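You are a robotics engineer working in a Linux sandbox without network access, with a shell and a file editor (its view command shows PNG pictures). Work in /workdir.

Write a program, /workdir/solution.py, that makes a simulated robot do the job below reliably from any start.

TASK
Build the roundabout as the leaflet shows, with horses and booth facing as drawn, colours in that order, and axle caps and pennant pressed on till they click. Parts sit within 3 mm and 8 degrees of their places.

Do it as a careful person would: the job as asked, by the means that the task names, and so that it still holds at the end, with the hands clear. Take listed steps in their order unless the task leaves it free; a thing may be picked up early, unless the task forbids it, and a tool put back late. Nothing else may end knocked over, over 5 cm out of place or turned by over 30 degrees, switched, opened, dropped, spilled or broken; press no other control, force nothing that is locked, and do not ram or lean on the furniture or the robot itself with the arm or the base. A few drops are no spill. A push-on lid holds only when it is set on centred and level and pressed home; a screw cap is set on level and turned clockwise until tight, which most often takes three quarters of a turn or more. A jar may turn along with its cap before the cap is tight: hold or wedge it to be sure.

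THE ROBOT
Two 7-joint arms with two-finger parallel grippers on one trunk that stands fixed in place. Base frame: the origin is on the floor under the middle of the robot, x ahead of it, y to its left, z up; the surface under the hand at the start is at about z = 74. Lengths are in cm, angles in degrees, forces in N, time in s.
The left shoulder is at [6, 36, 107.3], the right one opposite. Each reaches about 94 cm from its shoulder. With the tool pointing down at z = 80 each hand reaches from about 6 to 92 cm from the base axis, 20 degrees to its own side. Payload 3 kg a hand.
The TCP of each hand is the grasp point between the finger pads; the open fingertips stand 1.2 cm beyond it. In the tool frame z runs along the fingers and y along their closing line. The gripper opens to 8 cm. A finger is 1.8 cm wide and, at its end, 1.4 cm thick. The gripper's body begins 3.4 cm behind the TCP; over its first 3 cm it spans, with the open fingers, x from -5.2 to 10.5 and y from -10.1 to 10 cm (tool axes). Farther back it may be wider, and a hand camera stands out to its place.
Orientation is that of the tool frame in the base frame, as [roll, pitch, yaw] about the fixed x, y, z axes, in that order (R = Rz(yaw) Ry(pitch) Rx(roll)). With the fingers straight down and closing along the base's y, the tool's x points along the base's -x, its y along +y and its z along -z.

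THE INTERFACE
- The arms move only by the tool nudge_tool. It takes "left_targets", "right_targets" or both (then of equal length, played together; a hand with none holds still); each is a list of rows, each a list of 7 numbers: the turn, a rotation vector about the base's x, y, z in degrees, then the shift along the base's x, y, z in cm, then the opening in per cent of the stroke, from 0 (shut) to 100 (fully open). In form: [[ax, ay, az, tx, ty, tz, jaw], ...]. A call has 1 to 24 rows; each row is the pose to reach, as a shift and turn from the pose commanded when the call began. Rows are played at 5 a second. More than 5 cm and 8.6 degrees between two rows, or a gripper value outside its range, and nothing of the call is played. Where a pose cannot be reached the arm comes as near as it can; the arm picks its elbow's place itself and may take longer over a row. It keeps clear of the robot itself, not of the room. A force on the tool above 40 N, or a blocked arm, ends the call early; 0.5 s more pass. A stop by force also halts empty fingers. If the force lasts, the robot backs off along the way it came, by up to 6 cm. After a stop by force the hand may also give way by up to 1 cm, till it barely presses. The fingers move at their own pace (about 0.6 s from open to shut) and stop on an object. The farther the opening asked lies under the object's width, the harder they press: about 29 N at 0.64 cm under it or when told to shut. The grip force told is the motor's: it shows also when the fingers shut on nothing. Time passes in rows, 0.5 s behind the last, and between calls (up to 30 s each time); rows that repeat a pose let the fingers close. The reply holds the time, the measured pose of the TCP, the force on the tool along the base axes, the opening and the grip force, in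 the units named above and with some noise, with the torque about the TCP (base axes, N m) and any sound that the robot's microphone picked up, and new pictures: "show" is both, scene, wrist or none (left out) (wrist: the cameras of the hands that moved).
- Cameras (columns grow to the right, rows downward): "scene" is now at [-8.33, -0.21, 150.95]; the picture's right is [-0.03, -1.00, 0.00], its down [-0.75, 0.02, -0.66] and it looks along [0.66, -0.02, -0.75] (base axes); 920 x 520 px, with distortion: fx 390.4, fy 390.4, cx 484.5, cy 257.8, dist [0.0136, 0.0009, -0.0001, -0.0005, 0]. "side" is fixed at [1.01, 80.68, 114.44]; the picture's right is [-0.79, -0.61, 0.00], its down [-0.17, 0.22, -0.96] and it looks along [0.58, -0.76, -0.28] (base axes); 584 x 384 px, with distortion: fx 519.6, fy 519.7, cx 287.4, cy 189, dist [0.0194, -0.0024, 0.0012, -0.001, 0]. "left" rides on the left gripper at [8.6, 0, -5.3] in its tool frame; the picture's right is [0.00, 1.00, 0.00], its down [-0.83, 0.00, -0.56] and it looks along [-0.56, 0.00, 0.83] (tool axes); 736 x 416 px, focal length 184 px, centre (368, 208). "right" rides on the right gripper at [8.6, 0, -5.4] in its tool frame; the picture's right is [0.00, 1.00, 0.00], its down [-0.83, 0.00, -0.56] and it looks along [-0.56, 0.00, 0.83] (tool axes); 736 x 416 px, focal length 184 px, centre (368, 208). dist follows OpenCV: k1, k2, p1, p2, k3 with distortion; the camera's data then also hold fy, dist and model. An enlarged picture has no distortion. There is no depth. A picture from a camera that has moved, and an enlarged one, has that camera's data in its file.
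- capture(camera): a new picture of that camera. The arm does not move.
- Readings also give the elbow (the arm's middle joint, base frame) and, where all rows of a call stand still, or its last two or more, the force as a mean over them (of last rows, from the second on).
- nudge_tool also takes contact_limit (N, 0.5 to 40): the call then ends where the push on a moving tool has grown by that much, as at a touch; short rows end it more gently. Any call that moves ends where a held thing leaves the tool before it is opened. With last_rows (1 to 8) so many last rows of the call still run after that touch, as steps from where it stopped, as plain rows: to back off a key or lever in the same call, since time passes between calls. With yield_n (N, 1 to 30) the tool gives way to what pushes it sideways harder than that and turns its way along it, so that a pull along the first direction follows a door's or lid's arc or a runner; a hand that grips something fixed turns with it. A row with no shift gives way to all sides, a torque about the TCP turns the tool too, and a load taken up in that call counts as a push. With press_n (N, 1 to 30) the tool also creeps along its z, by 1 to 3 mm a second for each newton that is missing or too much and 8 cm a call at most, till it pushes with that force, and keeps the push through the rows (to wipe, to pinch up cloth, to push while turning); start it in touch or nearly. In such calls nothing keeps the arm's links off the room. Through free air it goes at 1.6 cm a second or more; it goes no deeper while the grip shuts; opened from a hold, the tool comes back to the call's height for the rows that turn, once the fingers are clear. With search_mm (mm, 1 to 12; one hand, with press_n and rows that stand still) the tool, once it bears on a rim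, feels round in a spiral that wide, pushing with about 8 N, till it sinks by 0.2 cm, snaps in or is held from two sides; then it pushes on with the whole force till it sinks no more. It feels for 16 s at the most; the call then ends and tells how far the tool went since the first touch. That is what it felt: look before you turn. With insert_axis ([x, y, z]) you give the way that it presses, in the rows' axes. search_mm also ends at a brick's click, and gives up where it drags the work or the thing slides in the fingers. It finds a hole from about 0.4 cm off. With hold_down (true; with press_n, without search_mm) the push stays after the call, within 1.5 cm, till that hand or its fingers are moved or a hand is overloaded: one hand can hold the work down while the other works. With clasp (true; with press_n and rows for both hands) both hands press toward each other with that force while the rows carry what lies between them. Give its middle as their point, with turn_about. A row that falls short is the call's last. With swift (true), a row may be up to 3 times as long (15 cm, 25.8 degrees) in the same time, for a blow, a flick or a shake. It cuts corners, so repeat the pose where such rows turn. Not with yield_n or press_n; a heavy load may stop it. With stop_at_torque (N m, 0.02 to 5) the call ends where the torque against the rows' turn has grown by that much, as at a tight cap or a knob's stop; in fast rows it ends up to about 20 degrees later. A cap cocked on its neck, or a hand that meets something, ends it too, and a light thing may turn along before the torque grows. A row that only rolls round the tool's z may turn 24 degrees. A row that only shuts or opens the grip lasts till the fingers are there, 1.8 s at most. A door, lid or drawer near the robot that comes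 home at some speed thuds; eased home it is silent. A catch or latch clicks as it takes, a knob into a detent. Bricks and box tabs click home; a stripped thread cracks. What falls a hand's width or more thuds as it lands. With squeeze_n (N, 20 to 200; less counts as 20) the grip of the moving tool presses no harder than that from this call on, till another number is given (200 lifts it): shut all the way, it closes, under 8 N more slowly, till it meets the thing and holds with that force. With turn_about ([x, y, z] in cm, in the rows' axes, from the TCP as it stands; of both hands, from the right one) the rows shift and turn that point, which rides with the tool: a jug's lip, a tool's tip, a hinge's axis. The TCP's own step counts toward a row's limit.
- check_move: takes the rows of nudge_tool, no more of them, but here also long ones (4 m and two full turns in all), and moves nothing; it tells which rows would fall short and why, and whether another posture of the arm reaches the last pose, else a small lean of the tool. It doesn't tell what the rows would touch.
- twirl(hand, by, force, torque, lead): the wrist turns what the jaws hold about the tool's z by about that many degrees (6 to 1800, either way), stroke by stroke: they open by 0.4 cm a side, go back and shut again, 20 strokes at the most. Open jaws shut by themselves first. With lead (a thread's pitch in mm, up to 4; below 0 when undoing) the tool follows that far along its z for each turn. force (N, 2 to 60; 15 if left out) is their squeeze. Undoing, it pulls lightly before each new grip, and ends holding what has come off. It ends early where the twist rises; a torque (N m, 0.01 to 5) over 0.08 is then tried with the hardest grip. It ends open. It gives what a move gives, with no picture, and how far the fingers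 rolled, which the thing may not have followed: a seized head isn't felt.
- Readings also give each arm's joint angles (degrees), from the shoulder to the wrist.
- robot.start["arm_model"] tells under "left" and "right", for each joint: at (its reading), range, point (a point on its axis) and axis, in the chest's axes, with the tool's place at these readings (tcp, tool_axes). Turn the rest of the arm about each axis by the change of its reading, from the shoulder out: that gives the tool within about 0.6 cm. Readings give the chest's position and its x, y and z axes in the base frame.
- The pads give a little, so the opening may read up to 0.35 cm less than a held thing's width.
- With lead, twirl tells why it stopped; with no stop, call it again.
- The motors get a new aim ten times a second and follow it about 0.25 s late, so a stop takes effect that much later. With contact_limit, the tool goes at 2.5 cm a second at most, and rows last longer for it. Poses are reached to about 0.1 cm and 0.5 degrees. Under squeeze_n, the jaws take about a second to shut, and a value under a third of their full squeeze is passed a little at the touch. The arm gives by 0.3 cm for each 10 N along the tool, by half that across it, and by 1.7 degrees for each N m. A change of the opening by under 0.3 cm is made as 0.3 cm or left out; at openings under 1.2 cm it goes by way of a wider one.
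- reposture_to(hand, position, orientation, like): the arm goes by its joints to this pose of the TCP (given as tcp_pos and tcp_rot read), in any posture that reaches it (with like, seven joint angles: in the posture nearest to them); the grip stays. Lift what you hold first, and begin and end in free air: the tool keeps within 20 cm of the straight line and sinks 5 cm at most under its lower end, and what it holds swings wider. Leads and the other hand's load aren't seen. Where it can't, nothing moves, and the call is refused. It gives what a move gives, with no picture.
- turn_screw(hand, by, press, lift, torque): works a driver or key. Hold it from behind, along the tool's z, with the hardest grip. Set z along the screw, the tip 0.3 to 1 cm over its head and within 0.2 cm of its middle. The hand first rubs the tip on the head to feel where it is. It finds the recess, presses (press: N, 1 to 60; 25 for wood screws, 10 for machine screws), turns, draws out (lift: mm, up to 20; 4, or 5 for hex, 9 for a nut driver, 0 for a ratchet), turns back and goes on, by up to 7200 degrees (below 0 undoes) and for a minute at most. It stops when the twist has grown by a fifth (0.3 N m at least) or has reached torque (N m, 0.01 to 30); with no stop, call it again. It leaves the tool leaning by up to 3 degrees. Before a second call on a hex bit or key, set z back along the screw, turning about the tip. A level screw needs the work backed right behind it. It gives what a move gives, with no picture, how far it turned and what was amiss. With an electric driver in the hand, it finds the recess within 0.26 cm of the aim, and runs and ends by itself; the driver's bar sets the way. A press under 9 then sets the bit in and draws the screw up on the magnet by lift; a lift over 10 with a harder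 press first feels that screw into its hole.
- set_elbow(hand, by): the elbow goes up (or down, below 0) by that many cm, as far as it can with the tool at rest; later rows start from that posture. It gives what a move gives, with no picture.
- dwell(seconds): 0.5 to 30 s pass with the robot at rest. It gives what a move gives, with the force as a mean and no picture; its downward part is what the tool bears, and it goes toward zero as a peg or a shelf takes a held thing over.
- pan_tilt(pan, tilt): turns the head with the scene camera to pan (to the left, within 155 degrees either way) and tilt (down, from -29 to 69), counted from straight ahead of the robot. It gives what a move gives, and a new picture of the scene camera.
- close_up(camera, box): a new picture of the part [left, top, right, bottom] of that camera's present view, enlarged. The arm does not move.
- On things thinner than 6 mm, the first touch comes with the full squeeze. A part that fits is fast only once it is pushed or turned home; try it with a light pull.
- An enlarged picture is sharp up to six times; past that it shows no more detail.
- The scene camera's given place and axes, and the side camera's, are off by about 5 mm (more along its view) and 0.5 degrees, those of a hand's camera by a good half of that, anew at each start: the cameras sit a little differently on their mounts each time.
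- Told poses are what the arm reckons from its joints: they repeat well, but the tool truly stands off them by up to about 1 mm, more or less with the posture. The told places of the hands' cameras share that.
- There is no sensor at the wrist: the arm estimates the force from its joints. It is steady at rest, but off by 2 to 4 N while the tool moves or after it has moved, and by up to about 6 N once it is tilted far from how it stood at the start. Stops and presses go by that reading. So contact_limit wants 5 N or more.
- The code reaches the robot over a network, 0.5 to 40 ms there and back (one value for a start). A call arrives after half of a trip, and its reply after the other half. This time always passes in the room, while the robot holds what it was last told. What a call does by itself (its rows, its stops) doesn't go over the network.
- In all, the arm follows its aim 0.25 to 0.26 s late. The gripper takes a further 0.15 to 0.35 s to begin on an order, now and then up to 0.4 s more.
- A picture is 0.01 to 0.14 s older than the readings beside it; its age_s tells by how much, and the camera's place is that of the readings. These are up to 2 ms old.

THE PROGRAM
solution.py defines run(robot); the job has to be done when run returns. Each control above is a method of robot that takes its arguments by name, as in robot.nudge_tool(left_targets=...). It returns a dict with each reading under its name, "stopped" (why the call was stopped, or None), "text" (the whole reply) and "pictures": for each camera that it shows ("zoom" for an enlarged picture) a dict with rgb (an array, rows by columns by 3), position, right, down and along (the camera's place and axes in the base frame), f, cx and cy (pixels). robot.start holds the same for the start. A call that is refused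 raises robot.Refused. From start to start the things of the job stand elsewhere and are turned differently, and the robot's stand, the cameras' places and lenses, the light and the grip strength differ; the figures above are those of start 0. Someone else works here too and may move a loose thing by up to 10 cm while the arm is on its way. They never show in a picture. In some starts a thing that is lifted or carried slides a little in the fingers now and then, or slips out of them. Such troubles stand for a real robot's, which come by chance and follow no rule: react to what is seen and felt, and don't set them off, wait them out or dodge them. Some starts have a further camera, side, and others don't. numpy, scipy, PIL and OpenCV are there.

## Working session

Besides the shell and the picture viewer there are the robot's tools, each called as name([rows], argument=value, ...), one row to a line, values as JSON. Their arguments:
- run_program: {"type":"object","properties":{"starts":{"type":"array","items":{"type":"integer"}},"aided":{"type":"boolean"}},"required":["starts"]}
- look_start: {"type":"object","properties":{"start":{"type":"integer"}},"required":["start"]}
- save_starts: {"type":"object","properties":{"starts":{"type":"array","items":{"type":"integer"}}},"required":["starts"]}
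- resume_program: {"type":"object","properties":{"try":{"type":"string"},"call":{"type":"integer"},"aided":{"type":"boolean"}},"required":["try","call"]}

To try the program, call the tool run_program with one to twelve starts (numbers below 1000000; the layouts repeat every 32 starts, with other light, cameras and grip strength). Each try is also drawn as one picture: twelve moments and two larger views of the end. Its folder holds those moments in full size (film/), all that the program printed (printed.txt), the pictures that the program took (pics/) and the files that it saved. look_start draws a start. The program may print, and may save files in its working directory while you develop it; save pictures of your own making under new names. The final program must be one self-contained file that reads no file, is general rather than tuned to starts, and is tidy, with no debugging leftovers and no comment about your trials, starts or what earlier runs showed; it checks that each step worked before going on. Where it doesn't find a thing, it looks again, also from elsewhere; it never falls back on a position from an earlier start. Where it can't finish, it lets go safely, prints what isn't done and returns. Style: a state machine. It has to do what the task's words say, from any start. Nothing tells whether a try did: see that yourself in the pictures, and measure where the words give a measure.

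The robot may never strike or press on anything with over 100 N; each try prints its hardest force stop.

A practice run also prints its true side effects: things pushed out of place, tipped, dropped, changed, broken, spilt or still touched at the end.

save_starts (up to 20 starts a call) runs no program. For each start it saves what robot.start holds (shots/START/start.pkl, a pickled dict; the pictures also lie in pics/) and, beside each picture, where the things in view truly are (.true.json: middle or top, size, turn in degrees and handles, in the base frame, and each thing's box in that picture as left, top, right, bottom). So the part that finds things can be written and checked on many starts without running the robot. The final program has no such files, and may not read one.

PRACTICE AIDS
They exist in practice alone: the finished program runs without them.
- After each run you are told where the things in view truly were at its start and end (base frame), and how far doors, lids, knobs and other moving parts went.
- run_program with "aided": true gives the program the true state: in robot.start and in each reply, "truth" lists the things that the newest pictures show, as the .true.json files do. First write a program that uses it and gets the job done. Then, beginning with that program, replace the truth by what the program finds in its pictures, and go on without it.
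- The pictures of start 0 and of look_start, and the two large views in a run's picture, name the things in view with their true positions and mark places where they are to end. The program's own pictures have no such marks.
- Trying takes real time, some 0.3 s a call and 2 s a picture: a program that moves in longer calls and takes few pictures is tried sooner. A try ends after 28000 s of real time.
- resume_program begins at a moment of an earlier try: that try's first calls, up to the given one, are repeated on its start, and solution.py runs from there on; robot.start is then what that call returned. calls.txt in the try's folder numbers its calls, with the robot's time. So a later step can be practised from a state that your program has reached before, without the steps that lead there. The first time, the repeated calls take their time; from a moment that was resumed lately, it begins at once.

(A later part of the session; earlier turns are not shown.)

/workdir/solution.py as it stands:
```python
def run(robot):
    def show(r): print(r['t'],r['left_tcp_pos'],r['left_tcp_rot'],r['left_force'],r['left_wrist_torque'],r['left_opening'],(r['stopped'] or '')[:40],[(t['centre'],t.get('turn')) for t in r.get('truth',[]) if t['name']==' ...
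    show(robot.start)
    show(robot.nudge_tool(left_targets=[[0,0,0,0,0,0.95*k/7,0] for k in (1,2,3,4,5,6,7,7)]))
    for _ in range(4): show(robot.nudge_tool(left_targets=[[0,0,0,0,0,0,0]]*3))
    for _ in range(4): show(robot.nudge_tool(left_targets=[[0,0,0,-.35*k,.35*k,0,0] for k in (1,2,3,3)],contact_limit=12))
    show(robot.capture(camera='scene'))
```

```bash
cd /workdir/dev && ls . src && cat build.sh && wc -l src/* && cat src/j_job.py
```

```text
.:
base_fit.pkl
brief.py
build.sh
cal0.pkl
cal9.pkl
dbg.py
det0.pkl
det1.pkl
det10.pkl
det13.pkl
det16.pkl
det18.pkl
det2.pkl
det20.pkl
det21.pkl
det23.pkl
det26.pkl
det28.pkl
det4.pkl
det5.pkl
det6.pkl
det7.pkl
det9.pkl
dims.py
e1.py
e2.py
e3.py
e4.py
e5.py
e6.py
ed.py
env.py
h9.pkl
horse.pkl
kin0.py
lib0.py
m0.png
m1.png
m2.png
m3.png
mont.py
o1.txt
o2.txt
off.py
ov.py
pan0.png
pan1.png
pan2.png
s1.png
s2.png
s3.png
sh.py
sheet.py
sim
sol_keep.py
src
src_030
src_bak1
t1.py
t10.py
t11.py
t12.py
t13.py
t14.py
t15.py
t16.py
t17.py
t18.py
t19.py
t2.py
t20.py
t21.py
t22.py
t23.py
t24.py
t25.py
t26.py
t27.py
t28.py
t29.py
t3.py
t30.py
t31.py
t32.py
t33.py
t34.py
t35.py
t36.py
t37.py
t38.py
t39.py
t4.py
t40.py
t41.py
t42.py
t43.py
t44.py
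t45.py
t46.py
t47.py
t48.py
t49.py
t5.py
t50.py
t51.py
t52.py
t53.py
t6.py
t7.py
t8.py
t9.py
v1.py
x_check.py
x_collect.py
x_dev.py
x_drop.py
x_exp.py
x_follow.py
x_probe.py

src:
a_geometry.py
b_parts.py
c_fit.py
d_scene.py
e_find.py
f_arm.py
g_relief.py
h_plan.py
j_job.py
#!/bin/bash
# usage: build.sh [extra files...]
cd /workdir/dev; cat src/[a-x]_*.py "$@" > ../solution.py
   225 src/a_geometry.py
   224 src/b_parts.py
   267 src/c_fit.py
    25 src/d_scene.py
   314 src/e_find.py
   183 src/f_arm.py
    95 src/g_relief.py
   359 src/h_plan.py
   605 src/j_job.py
  2297 total


# ---------------------------------------------------------------------------------------------
# The job
# ---------------------------------------------------------------------------------------------

class State(Enum):
    SURVEY = auto()
    CALIBRATE = auto()
    REHEARSE = auto()
    CHOOSE = auto()
    SEARCH = auto()
    SHIFT_MODEL = auto()
    APPROACH = auto()
    GRASP = auto()
    CARRY = auto()
    FIND_MODEL = auto()
    LOWER = auto()
    PRESS = auto()
    RELEASE = auto()
    CHECK = auto()
    RECOVER = auto()
    INSPECT = auto()
    RETREAT = auto()
    DONE = auto()


TOUCH, GUIDED = 6.0, (10.0, 14.0)   # N: at a touch; where a pin's chamfer guides a part, at first and later
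FEELING = 7.0           # the last stretch of a hand's way down, in which a touch stops it
HEADROOM = 2.0          # that a travelling hand keeps over the heights
MAST_GRIP = (0, 0, MAST_HEIGHT - 1.5)
MODEL_LIFT, MODEL_WEIGHT = 0.95, 22.0   # most of the lift goes into the arm's give
DITHER = [(0, 0), (0, 0), (0.12, 0), (-0.12, 0), (0, 0.1), (0, -0.1)]   # along and across the camera's view


def flight(arm, goal, lowest, hop, skyline, points):
    """The lowest clear way to a pose: where to rise to, and the poses and postures to swing
    through, in which no joint turns by more than a hop (degrees) from one to the next."""
    kinematics = arm.kinematics
    postures = np.array([arm.joints, kinematics.solve([goal])[0][0]])
    for level in np.arange(lowest, max(lowest, 118) + 1, 2.0):
        start, end = (raised(tool, max(level - tool[2, 3], 0)) for tool in (arm.aim, goal))
        postures, misses = kinematics.solve([start, end], postures, rounds=6)
        path = np.linspace(*postures, 40)
        touching = skyline.touches(kinematics.links(path))
        leaving = np.logical_and.accumulate(touching[:-1])
        if (misses.max() < 0.3 and touching.sum() == leaving.sum()
                and overhang(skyline.hand, kinematics.forward(path)[0], points).max() < -HEADROOM):
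            hops = np.linspace(*postures, int(np.abs(postures[1] - postures[0]).max() / hop) + 2)[1:]
            return start, list(zip([*kinematics.forward(hops)[0][:-1], end], hops))
    return None, []


def twist(thing, place):
    """By how much a thing is turned from the nearest of the ways in which it looks right in its place."""
    period = thing.kind.period
    return wrapped(heading((inverse(place) @ thing.pose)[:, 0]), period) if period else 0.0


def sits(thing, seat, place):
    """Whether a thing is well within the tolerance of its place. What is pressed on may face any way."""
    return length((thing.pose - place)[:3, 3]) < 0.25 and (seat.pressed or abs(twist(thing, place)) < 7)


def on_table(where):
    """The level pose of the base that is nearest to a pose."""
    return shift(*where[:2, 3], TABLE_HEIGHT + PLATE_HEIGHT) @ turn(Z, heading(where[:, 0]))


class Job:
    """The state machine: each state is a method that returns the next state."""

    def __init__(self, robot):
        self.robot = robot
        self.arms = [Arm(robot, side) for side in ("left", "right")]
        self.site = self.head = self.head_fix = self.explained = None
        self.seat = self.plan = self.held = self.origin = self.last_seen = None
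        self.errands, self.barred = [], []
        self.tries = collections.Counter()
        self.given_up = False

    def run(self):
        state = State.SURVEY
        while state is not State.DONE:
            try:
                state = getattr(self, state.name.lower())()
            except Slipped:
                state = State.RECOVER
            except self.robot.Refused as refusal:
                state = State.DONE if self.exhausted("refusal", 2) else self.give_up(refusal)
        undone = [seat.kind.name for seat in SEATS if not self.site or seat not in self.site.fitted]
        print("Not fitted: " + ", ".join(undone) if undone else "The roundabout is built.")

    def give_up(self, reason):
        print("Giving up:", reason)
        self.given_up = True
        return self.replan(None) if self.held else State.RETREAT

    def exhausted(self, what, limit):
        """Counts a try at something for the present seat; tells whether there were too many."""
        self.tries[what, self.seat] += 1
        return self.tries[what, self.seat] > limit

    # Moving

    def body(self, arm):
        """Points on a hand and on what it holds, in the tool frame."""
        points = hand_points(round(max(arm.jaw, arm.opening), 1), 1.0)
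        if self.held and arm is self.plan.arm:
            points = np.concatenate([points, carry(inverse(self.plan.grip), self.held.kind.mesh.points(0.6))])
        return points

    def hovering(self, arm, tool, least=0.0):
        """The pose raised until the hand is over all that stands near."""
        return raised(tool, max(overhang(self.site.skyline(self.held).hand, [tool], self.body(arm))[0], least))

    def fly(self, arm, goal):
        """Takes a hand up and over all that is in the way, to above a pose."""
        skyline, points = self.site.skyline(self.held), self.body(arm)
        low = min(arm.aim[2, 3], goal[2, 3])
        for lowest, hop in ((low, 130), (low, 45), (106, 45)):
            start, hops = flight(arm, goal, lowest, hop, skyline, points)
            if hops and arm.move(start, rest=0) and all(arm.swing(*hop) for hop in hops):
                return True
        return False

    def travel(self, arm, goal):
        """Parks the other hand and brings this one to a pose, if need be by way of open space."""
        self.park([other for other in self.arms if other is not arm and goal is not arm.park])
        hub = (48, arm.park[1, 3] / 2, 100)
        if not (self.fly(arm, goal) or all(
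                self.fly(arm, stop) for stop in (pose(arm.aim[:3, :3], hub), pose(goal[:3, :3], hub), goal))):
            return False
        if arm.aim[2, 3] - goal[2, 3] > FEELING + 1 and not arm.move(raised(goal, FEELING), stride=2.5, rest=0):
            return False
        return distance(arm.aim, goal) < 0.05 or arm.move(goal, stride=0.5, contact_limit=2 * TOUCH)

    def park(self, arms):
        for arm in arms:
            if distance(arm.tool, arm.park) > 1:
                self.travel(arm, arm.park)

    def visit(self, point, yaws, onward=np.eye(4)):
        """Brings a hand over a point, its camera looking toward one of the yaws, from where it can
        also make an onward motion; gives its arm."""
        skyline, choices = self.site.skyline(), []
        for arm in self.arms:
            tools = np.array([self.hovering(arm, hand_pose(point, yaw, lean)) for yaw in yaws for lean in (0, -25, 25)])
            costs = (np.maximum(strain(arm, tools, skyline), strain(arm, onward @ tools, skyline))
                     + (tools[:, 2, 3] - point[2]) / 4 + 3 * (1 + tools[:, 2, 2]) + distance(arm.tool, tools[0]) / 40)
            choices += [(cost, arm, tool) for cost, tool in zip(costs, tools) if np.isfinite(cost)]
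        choices.sort(key=lambda choice: choice[0])
        return next((arm for _, arm, tool in choices[:3] if self.travel(arm, tool)), None)

    # Looking

    def head_view(self):
        self.park(self.arms)
        view = scene_view(self.robot)
        view.camera = view.camera @ self.head_fix
        return view

    def look_at(self, arm, thing, margin):
        """An enlarged view of a thing, in which the fingers and all other things can hide it."""
        view = arm.look(carry(thing.pose, thing.kind.mesh.vertices), margin)
        return view.behind(self.site.items(thing) + arm.fingers)

    def sight(self, arm, thing):
        """Measures where a loose thing lies, or forgets it if it is not there; tells which."""
        view = self.look_at(arm, thing, 1.5)
        if thing.propped:
            seen = prop(thing.kind, view, view.project(thing.middle), self.site.items(thing), [thing.pose])
        else:
            seen = flagged(relocate(thing, view, 1.0), view)
        if seen.score < LIKELY:
            self.forget(thing)
        else:
            thing.pose, thing.score, thing.faced = seen.pose, seen.score, seen.faced
        return thing in self.site.loose

    def forget(self, thing):
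        self.site.loose.remove(thing)
        self.last_seen = thing.middle

    def missing(self):
        """The kinds of the parts that are neither fitted nor known to lie somewhere."""
        wanted = collections.Counter(seat.kind for seat in SEATS if seat not in self.site.fitted)
        return list((wanted - collections.Counter(thing.kind for thing in self.site.loose)).elements())

    def find_parts(self, view):
        """Adds the missing parts that a view shows to what is known; they are then no longer clutter."""
        things = detect(view, self.missing(), self.site.items())
        self.site.loose += things
        self.explained |= cv2.dilate(silhouette(self.head, [thing.item for thing in things]), disc(8)) > 0
        self.site.clutter = clutter(self.head, self.explained)

    def measure_grip(self):
        """Measures how the part sits in the fingers; tells whether it has slid."""
        plan, thing = self.plan, self.held
        arm, before = plan.arm, plan.grip
        thing.pose = arm.tool @ inverse(plan.grip)
        if arm.opening < 0.4 * min(pinch.width for pinch in thing.kind.pinches):
            raise Slipped
        view = self.look_at(arm, thing, 1.0)
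        seen = refit(thing, view)
        thing.score = seen.score
        if seen.score > LIKELY:
            thing.pose, plan.grip = seen.pose, inverse(seen.pose) @ arm.tool
        return distance(before, plan.grip) > 0.25

    def measure_model(self, arm):
        """Measures where the base stands; tells whether it is about where it was believed to be."""
        site = self.site
        view = arm.look(carry(site.base, BASE.vertices * (1, 1, 0)), 2.0).behind(site.items()[1:] + arm.fingers)
        base, score = fit_base([site.base], view, 2.0)
        if score > LIKELY:
            site.move_base(on_table(base))
        return score > LIKELY

    def measure_seat(self):
        """Finds the deck, or else the base with what is on its mast, and so the plan's seat;
        tells whether they are there."""
        plan, site = self.plan, self.site
        arm, seat, frame = plan.arm, plan.seat, site.where(plan.seat)
        if seat.on_deck:
            group, spread = [site.fitted[DECK_SEAT]], (0.1, 0.1, 0.07, 1.0, 1.0, 3.0)
        else:
            group = [thing for other, thing in site.fitted.items() if other.on_mast]
            spread = (0.15, 0.15, 0.07, 0.2, 0.2, 0.7)
        items = [(BASE, site.base)] * (not seat.on_deck) + [thing.item for thing in group]
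        screens = [thing.item for thing in (*site.fitted.values(), *site.loose) if thing not in group] + arm.fingers
        origin = items[0][1]
        view = arm.look([frame[:3, 3], plan.thing.middle, origin[:3, 3]], 5.5)
        step, score = track(items, screens, view, spread)
        if score < 0.3:
            return False
        plan.frame = nudged(origin, step) @ inverse(origin) @ frame
        if seat.on_deck:
            site.move_deck(nudged(origin, step))
        else:
            site.move_base(on_table(nudged(origin, step)))
        return True

    def square_deck(self):
        """Turns the deck, by the horse that is held on its pins, back to where the leaflet has it."""
        plan, deck = self.plan, self.site.fitted[DECK_SEAT]
        arm, before, angle = plan.arm, plan.arm.tool, twist(deck, self.site.where(DECK_SEAT))
        if abs(angle) > 1:
            arm.move(spun(arm.aim, -angle, deck.middle), stride=0.1, rest=2, contact_limit=TOUCH)
            motion = spun(np.eye(4), difference(before, arm.tool)[5], deck.middle)
            plan.frame = motion @ plan.frame
            self.site.move_deck(motion @ deck.pose)

    def peer_round(self):
        """Measures a seat that the held part hides from beside it, and comes back over it."""
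        plan = self.plan
        arm = plan.arm
        aside = shift(*polar(-9, arm.kinematics.bearing(plan.over[:3, 3]))) @ plan.over
        return self.travel(arm, self.hovering(arm, aside)) and self.measure_seat() and self.travel(arm, plan.over)

    # Choosing

    def adopt(self, plans):
        """Takes the best of the plans whose poses have not been found out of reach."""
        def allowed(plan):
            return not any(arm is plan.arm and min(distance(tool, plan.pick), distance(tool, plan.place)) < 2.5
                           for arm, tool in self.barred)

        plan = next(filter(allowed, sorted(plans, key=lambda plan: plan.cost)), None)
        self.plan = plan or self.plan
        return bool(plan)

    def replan(self, seat):
        """Finds a new way to a seat or a free spot for the held part; else it goes back where it lay."""
        plan = self.plan
        picks = {plan.arm: Grips.of([(plan.grip, plan.width, 0.0, 0.0)])}
        plans = Planner(self.site, plan.thing, seat).options(picks)
        if not self.adopt([replace(other, cost=other.cost + distance(plan.place, other.place) / 5) for other in plans]):
            self.plan = replace(plan, frame=None, stance=self.origin @ inverse(plan.grip))
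        return State.CARRY

    # States

    def survey(self):
        """Finds the base with the head camera."""
        if self.exhausted("survey", 4):
            return self.give_up("the cameras don't find the base")
        for arm in self.arms:
            arm.move(raised(arm.tool, max(108 - arm.tool[2, 3], 0)), rest=0)
            arm.move(arm.park)
        self.head = scene_view(self.robot)
        base, score = find_base(self.head)
< truncated lines 438-442 >
...  self.site = Site(self.arms, on_table(base), clutter(self.head, self.explained))
        return State.CALIBRATE

    def calibrate(self):
        """Finds how the three cameras sit from their views of the base, then finds the parts."""
        site, bases = self.site, []
        middle, plate = carry(site.base, BASE.middle * (1, 1, 0)), carry(site.base, BASE.vertices * (1, 1, 0))
        for arm in self.arms:
            views, bearing = [], arm.kinematics.bearing(middle)
            over = middle + (*polar(-8, bearing), 17 + self.tries["survey", None])
            for yaw, lean in ((-75, 0), (0, 18), (75, 0), (0, -18)):
                self.travel(arm, hand_pose(over, bearing + yaw, lean))
                views.append(arm.look(plate, 0.5))
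            arm.table_hue = np.median([view.commonest_hue([(BASE, site.base)]) for view in views], axis=0)
            for view in views:
                view.table_hue = arm.table_hue
            found = calibrate(views, site.base)
            if not found:
                self.park(self.arms)
                return State.SURVEY
            arm.mount = arm.mount @ nudged(np.eye(4), found[0])
            bases.append(found[1])
        site.base = on_table(np.mean(bases, axis=0))
        for arm, base in zip(self.arms, bases):
            arm.offset = shift(*(site.base - base)[:3, 3])
            arm.tool, arm.aim = arm.offset @ arm.tool, arm.offset @ arm.aim
        told = self.head.camera
        step = align([(BASE, self.head, lambda step: inverse(nudged(told, step)) @ site.base)], [0.5] * 6,
                     (3, 2, 2), difference(told, site.base @ self.head_fix))
        self.head.camera = nudged(told, step)
        self.head_fix = inverse(told) @ self.head.camera
        self.find_parts(self.head)
        return State.REHEARSE

    def rehearse(self):
        """Finds the parts that lie or that the growing model would shut in, to move them beforehand."""
        future = self.site.supposing(self.site.base)
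        for seat in SEATS:
            things = [thing for thing in future.loose if thing.kind is seat.kind]
            if things:
                plans = [plan for thing in things for plan in Planner(future, thing, seat).options()[:1]]
                future.loose.remove(min(plans, key=lambda plan: plan.cost).thing if plans else things[0])
                self.errands += [] if plans and tilt(things[0].pose) < 20 else things[:1]
            future.fitted[seat] = Thing(seat.kind, future.where(seat))
        return State.CHOOSE

    def choose(self):
        """Picks the next part to move and a plan for it."""
        site = self.site
        self.errands = [errand for errand in self.errands if isinstance(errand, Berth) or errand in site.loose]
        self.seat = next((seat for seat in SEATS if seat not in site.fitted), None)
        if self.given_up or not self.seat:
            return State.RETREAT if self.given_up else State.INSPECT
        if self.exhausted("choose", 40):
            return self.give_up(f"the {self.seat.kind.name} would not go on")
        if self.errands and isinstance(self.errands[0], Berth):
            return State.SHIFT_MODEL
        seat = None if self.errands else self.seat
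        things = self.errands[:1] or [thing for thing in site.loose if thing.kind is seat.kind]
        if not things:
            return State.SEARCH
        if self.adopt([plan for thing in things for plan in Planner(site, thing, seat).options()]):
            return State.APPROACH
        way = [] if self.exhausted("clear the way", 6) else site.blockers(things[0], seat) or site.shunt(things[0])
        if way or self.errands:
            self.errands = way + self.errands if way else self.errands[1:]
        elif self.barred:
            self.barred = []
        elif self.exhausted("second look", 3):
            return self.give_up(f"no hand can take the {self.seat.kind.name}")
        else:
            arm = self.visit(things[0].middle, np.array([0, 120, 240]) + 40 * self.tries["second look", seat])
            if not arm or not self.sight(arm, things[0]):
                return State.SEARCH
        return State.CHOOSE

    def search(self):
        """Looks for the missing parts: with the head, and in between with a hand from close by,
        where a part was last seen and round the model."""
        if self.exhausted("search", 18):
            return self.give_up(f"the {self.seat.kind.name} is nowhere to be seen")
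        count = self.tries["search", self.seat]
        if count % 6 == 1:
            view = self.head_view()
            bare = bare_table(view)
            for thing in list(self.site.loose):
                covered = bare[silhouette(view, [thing.item]) > 0]
                if thing.kind.colour != GREY and covered.sum() > 0.6 * len(covered):
                    self.site.loose.remove(thing)
        else:
            centre = self.site.base[:3, 3] if self.last_seen is None or count % 2 else self.last_seen
            yaw = 137.5 * count
            point = np.array([*centre[:2] + polar(1.5 * count // 2, yaw + 180), TABLE_HEIGHT])
            arm = self.visit(point + (0, 0, 16), (yaw - 40, yaw, yaw + 40))
            if not arm:
                return State.SEARCH
            arm.grip(STROKE)
            view = arm.look([point], 10.0)
        self.find_parts(view)
        return State.CHOOSE

    def shift_model(self):
        """Lifts the model a little by its mast and stands it on the first errand's berth."""
        site, berth = self.site, self.errands[0].pose
        if distance(site.base, berth) < 0.15 or self.exhausted(self.errands[0], 4):
            self.errands.pop(0)
            return State.CHOOSE
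        others = site.lying_in(site.swept(berth) & ~site.swept(site.base))
        if others:
            self.errands = others + self.errands
            return State.CHOOSE
        arm = self.visit(carry(site.base, MAST_GRIP), range(0, 360, 30), berth @ inverse(site.base))
        if not arm or not self.measure_model(arm):
            return State.FIND_MODEL
        pick = pose(arm.aim[:3, :3], carry(site.base, MAST_GRIP))
        grip = inverse(site.base) @ pick
        arm.move(raised(pick, 4), jaw=3.0, rest=4)
        if arm.move(pick, stride=0.5, contact_limit=TOUCH + 2):
            with contextlib.suppress(Slipped):
                arm.grip(0)
                arm.move(raised(arm.aim, MODEL_LIFT), stride=0.15)
                arm.move(berth @ inverse(site.base) @ arm.aim, stride=0.5, contact_limit=2 * TOUCH)
                arm.move(raised(arm.aim, -MODEL_LIFT), stride=0.15, contact_limit=MODEL_WEIGHT + TOUCH)
            site.move_base(on_table(arm.tool @ inverse(grip)))
            arm.grip(3.0)
        arm.move(raised(arm.aim, 4), stride=1.0)
        return State.CHOOSE if self.measure_model(arm) else State.FIND_MODEL

    def approach(self):
        """Hovers over the part and measures where it lies."""
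        plan = self.plan
        arm, thing = plan.arm, plan.thing
        arm.jaw, believed = min(plan.width + 3.5, STROKE), thing.pose
        if not self.travel(arm, self.hovering(arm, plan.pick, 2.0)) or not arm.reaches(plan.pick):
            self.barred.append((arm, plan.pick))
            return State.CHOOSE
        if not self.sight(arm, thing):
            return State.SEARCH
        if not thing.faced:
            thing.faced = True
            other = self.visit(thing.middle, hand_yaw(plan.pick) + np.array([-90, 90]))
            return State.CHOOSE if not other or self.sight(other, thing) else State.SEARCH
        if distance(believed, thing.pose) < 0.15:
            return State.GRASP
        plans = Planner(self.site, thing, plan.seat).options()
        for other in plans:
            other.cost -= 2.0 * (other.arm is arm and distance(other.pick, plan.pick) < 1.2)
        if not self.adopt(plans):
            return State.CHOOSE
        if self.plan.arm is arm and distance(self.plan.pick, plan.pick) < 1.5:
            return State.GRASP
        return State.CHOOSE if self.exhausted("approach", 10) else State.APPROACH

    def grasp(self):
        """Goes down round the part, shuts the fingers and lifts it."""
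        plan = self.plan
        arm, thing, pick = plan.arm, plan.thing, plan.pick
        above, wide = raised(pick, arm.tool[2, 3] - pick[2, 3]), span(plan.width, plan.skew) + 2 * GAP
        arm.move(above, jaw=wide, rest=4)
        arm.move(pick, stride=0.5, contact_limit=TOUCH)
        if arm.tool[2, 3] - pick[2, 3] < 0.2:
            if arm.stopped:
                arm.move(raised(arm.tool, 0.08))
            arm.grip(0)
        if arm.jaw or not -0.45 < arm.opening - plan.width < 0.25:
            arm.grip(wide)
            arm.move(above)
            self.barred += [(arm, pick)] * self.exhausted("grasp", 1)
            return State.CHOOSE
        gripped = inverse(plan.grip)
        gripped[(0, 2), 3] = (inverse(arm.tool) @ pick @ gripped)[(0, 2), 3]
        self.held, self.origin, plan.grip = thing, arm.tool, inverse(gripped)
        arm.move(above, stride=1.5)
        return State.CARRY

    def carry(self):
        """Brings the part over its place and lines it up."""
        plan = self.plan
        arm = plan.arm
        if self.exhausted("carry", 60):
            return State.RELEASE if self.given_up else self.give_up(f"the {plan.thing.kind.name} can't be put down")
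        if self.measure_grip():
            return self.replan(plan.seat)
        over = plan.over
        if distance(arm.tool, over) > 1 and not (self.travel(arm, over) and arm.reaches(plan.place)):
            self.barred.append((arm, plan.place))
            return self.replan(plan.seat)
        for _ in range(3):
            if self.measure_grip():
                return self.replan(plan.seat)
            if plan.seated and not self.measure_seat():
                return State.LOWER if self.peer_round() else State.FIND_MODEL
            over, before = plan.over, arm.tool
            arm.move(over, rest=2)
            if distance(before, over) < 0.15:
                break
        return State.LOWER

    def find_model(self):
        """The model is not where it was: finds it again with the head."""
        if self.exhausted("find model", 3):
            return self.give_up("the model is not in sight")
        base, score = find_base(self.head_view().behind(self.site.assembly()[1:]))
        if score > 0.4:
            self.site.move_base(on_table(base))
        return self.replan(self.plan.seat) if self.held else State.CHOOSE

    def miss(self):
        """The part did not go on its pin: it is lined up anew, or set down to be taken afresh."""
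        self.tries["thread", self.plan.seat] += 1
        return State.CARRY if self.tries["thread", self.plan.seat] % len(DITHER) else self.replan(None)

    def lower(self):
        """Lowers the part until it is in its place or meets something."""
        plan = self.plan
        arm, seat, above = plan.arm, plan.seat, plan.arm.aim
        drop = above[2, 3] - plan.place[2, 3]
        if not plan.seated:
            arm.move(raised(above, -drop), stride=0.25, contact_limit=TOUCH)
            return State.RELEASE
        attempt, unloaded = self.tries["thread", seat] % len(DITHER), arm.force[2]
        aside = turn(Z, hand_yaw(above))[:2, :2] @ DITHER[attempt]
        if aside.any():
            arm.move(shift(*aside) @ above)
        threaded, arm.clicked = shift(*aside, -min(drop - 0.05, HOVER + 0.8)) @ above, False
        arm.move(threaded, stride=0.15, contact_limit=GUIDED[attempt > 0])
        bearing = arm.tool[2, 3] - threaded[2, 3] > 0.12 and arm.force[2] > unloaded + TOUCH
        if (above[2, 3] - arm.tool[2, 3] < HOVER + 0.35 or (bearing and not seat.pressed)
                or (seat.on_two_pins and self.measure_grip())):
            arm.move(above)
            return self.miss()
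        if seat.pressed:
            return State.PRESS
        for short, stride in ((0.7, 0.45), (0.03, 0.15), (0.03, 0.15)):
            way = arm.tool[2, 3] - plan.place[2, 3] - short
            if way > 0.07:
                arm.move(raised(arm.aim, -way), stride=stride, contact_limit=TOUCH + 2)
                if arm.stopped and arm.tool[2, 3] - (plan.frame @ plan.grip)[2, 3] < seat.fall:
                    break
        return State.RELEASE

    def press(self):
        """Pushes a cap or the pennant on till it clicks."""
        arm = self.plan.arm
        for force in (16, 24, 30):
            if not arm.clicked:
                arm.move(arm.aim, rest=12, press_n=force, insert_axis=[0, 0, -1])
        if arm.clicked:
            return State.RELEASE
        arm.move(self.plan.over, stride=0.5)
        return self.miss()

    def release(self):
        """Lets go and rises."""
        plan = self.plan
        arm = plan.arm
        if arm.stopped:
            arm.move(raised(arm.tool, 0.05))
        if plan.seated and plan.seat.on_deck and arm.opening > plan.width / 2:
            self.square_deck()
        self.held.pose, self.held.propped = arm.tool @ inverse(plan.grip), False
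        self.held = None
        arm.grip(plan.width + 2 * GAP)
        arm.move(self.hovering(arm, arm.aim, 2.0), stride=1.0)
        arm.grip(min(plan.width + 3.5, STROKE))
        return State.CHECK

    def check(self):
        """Sees where the part has come to rest."""
        plan, site = self.plan, self.site
        thing = plan.thing
        self.errands = [other for other in self.errands if other is not thing]
        if plan.seated:
            thing.pose = shift(*thing.pose[:2, 3], plan.frame[2, 3]) @ turn(Z, heading(thing.pose[:, 0]))
        elif tilt(thing.pose) < thing.kind.stands + 5:
            thing.pose = shift(*thing.pose[:2, 3], TABLE_HEIGHT) @ turn(Z, heading(thing.pose[:, 0]))
        if (self.sight(plan.arm, thing) and plan.seated and sits(thing, plan.seat, plan.frame)
                and (plan.arm.clicked or not plan.seat.pressed)):
            site.loose.remove(thing)
            thing.pose = site.where(plan.seat) @ turn(Z, twist(thing, plan.frame))
            site.fitted[plan.seat] = thing
            self.barred = []
        return State.CHOOSE

    def recover(self):
        """The part has left the fingers: it may have fallen into its place, else it has to be found."""
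        plan, thing = self.plan, self.held
        if not thing:
            return State.CHOOSE
        print(f"The {thing.kind.name} slipped out of the fingers.")
        if distance(raised(plan.arm.tool, plan.place[2, 3] - plan.arm.tool[2, 3]), plan.place) < 0.5:
            return State.RELEASE
        thing.pose, self.held = plan.arm.tool @ inverse(plan.grip), None
        self.forget(thing)
        return State.SEARCH

    def inspect(self):
        """Looks the finished model over."""
        return State.RETREAT

    def retreat(self):
        """Parks both hands."""
        if self.site:
            self.park(self.arms)
        return State.DONE


def run(robot):
    Job(robot).run()
```

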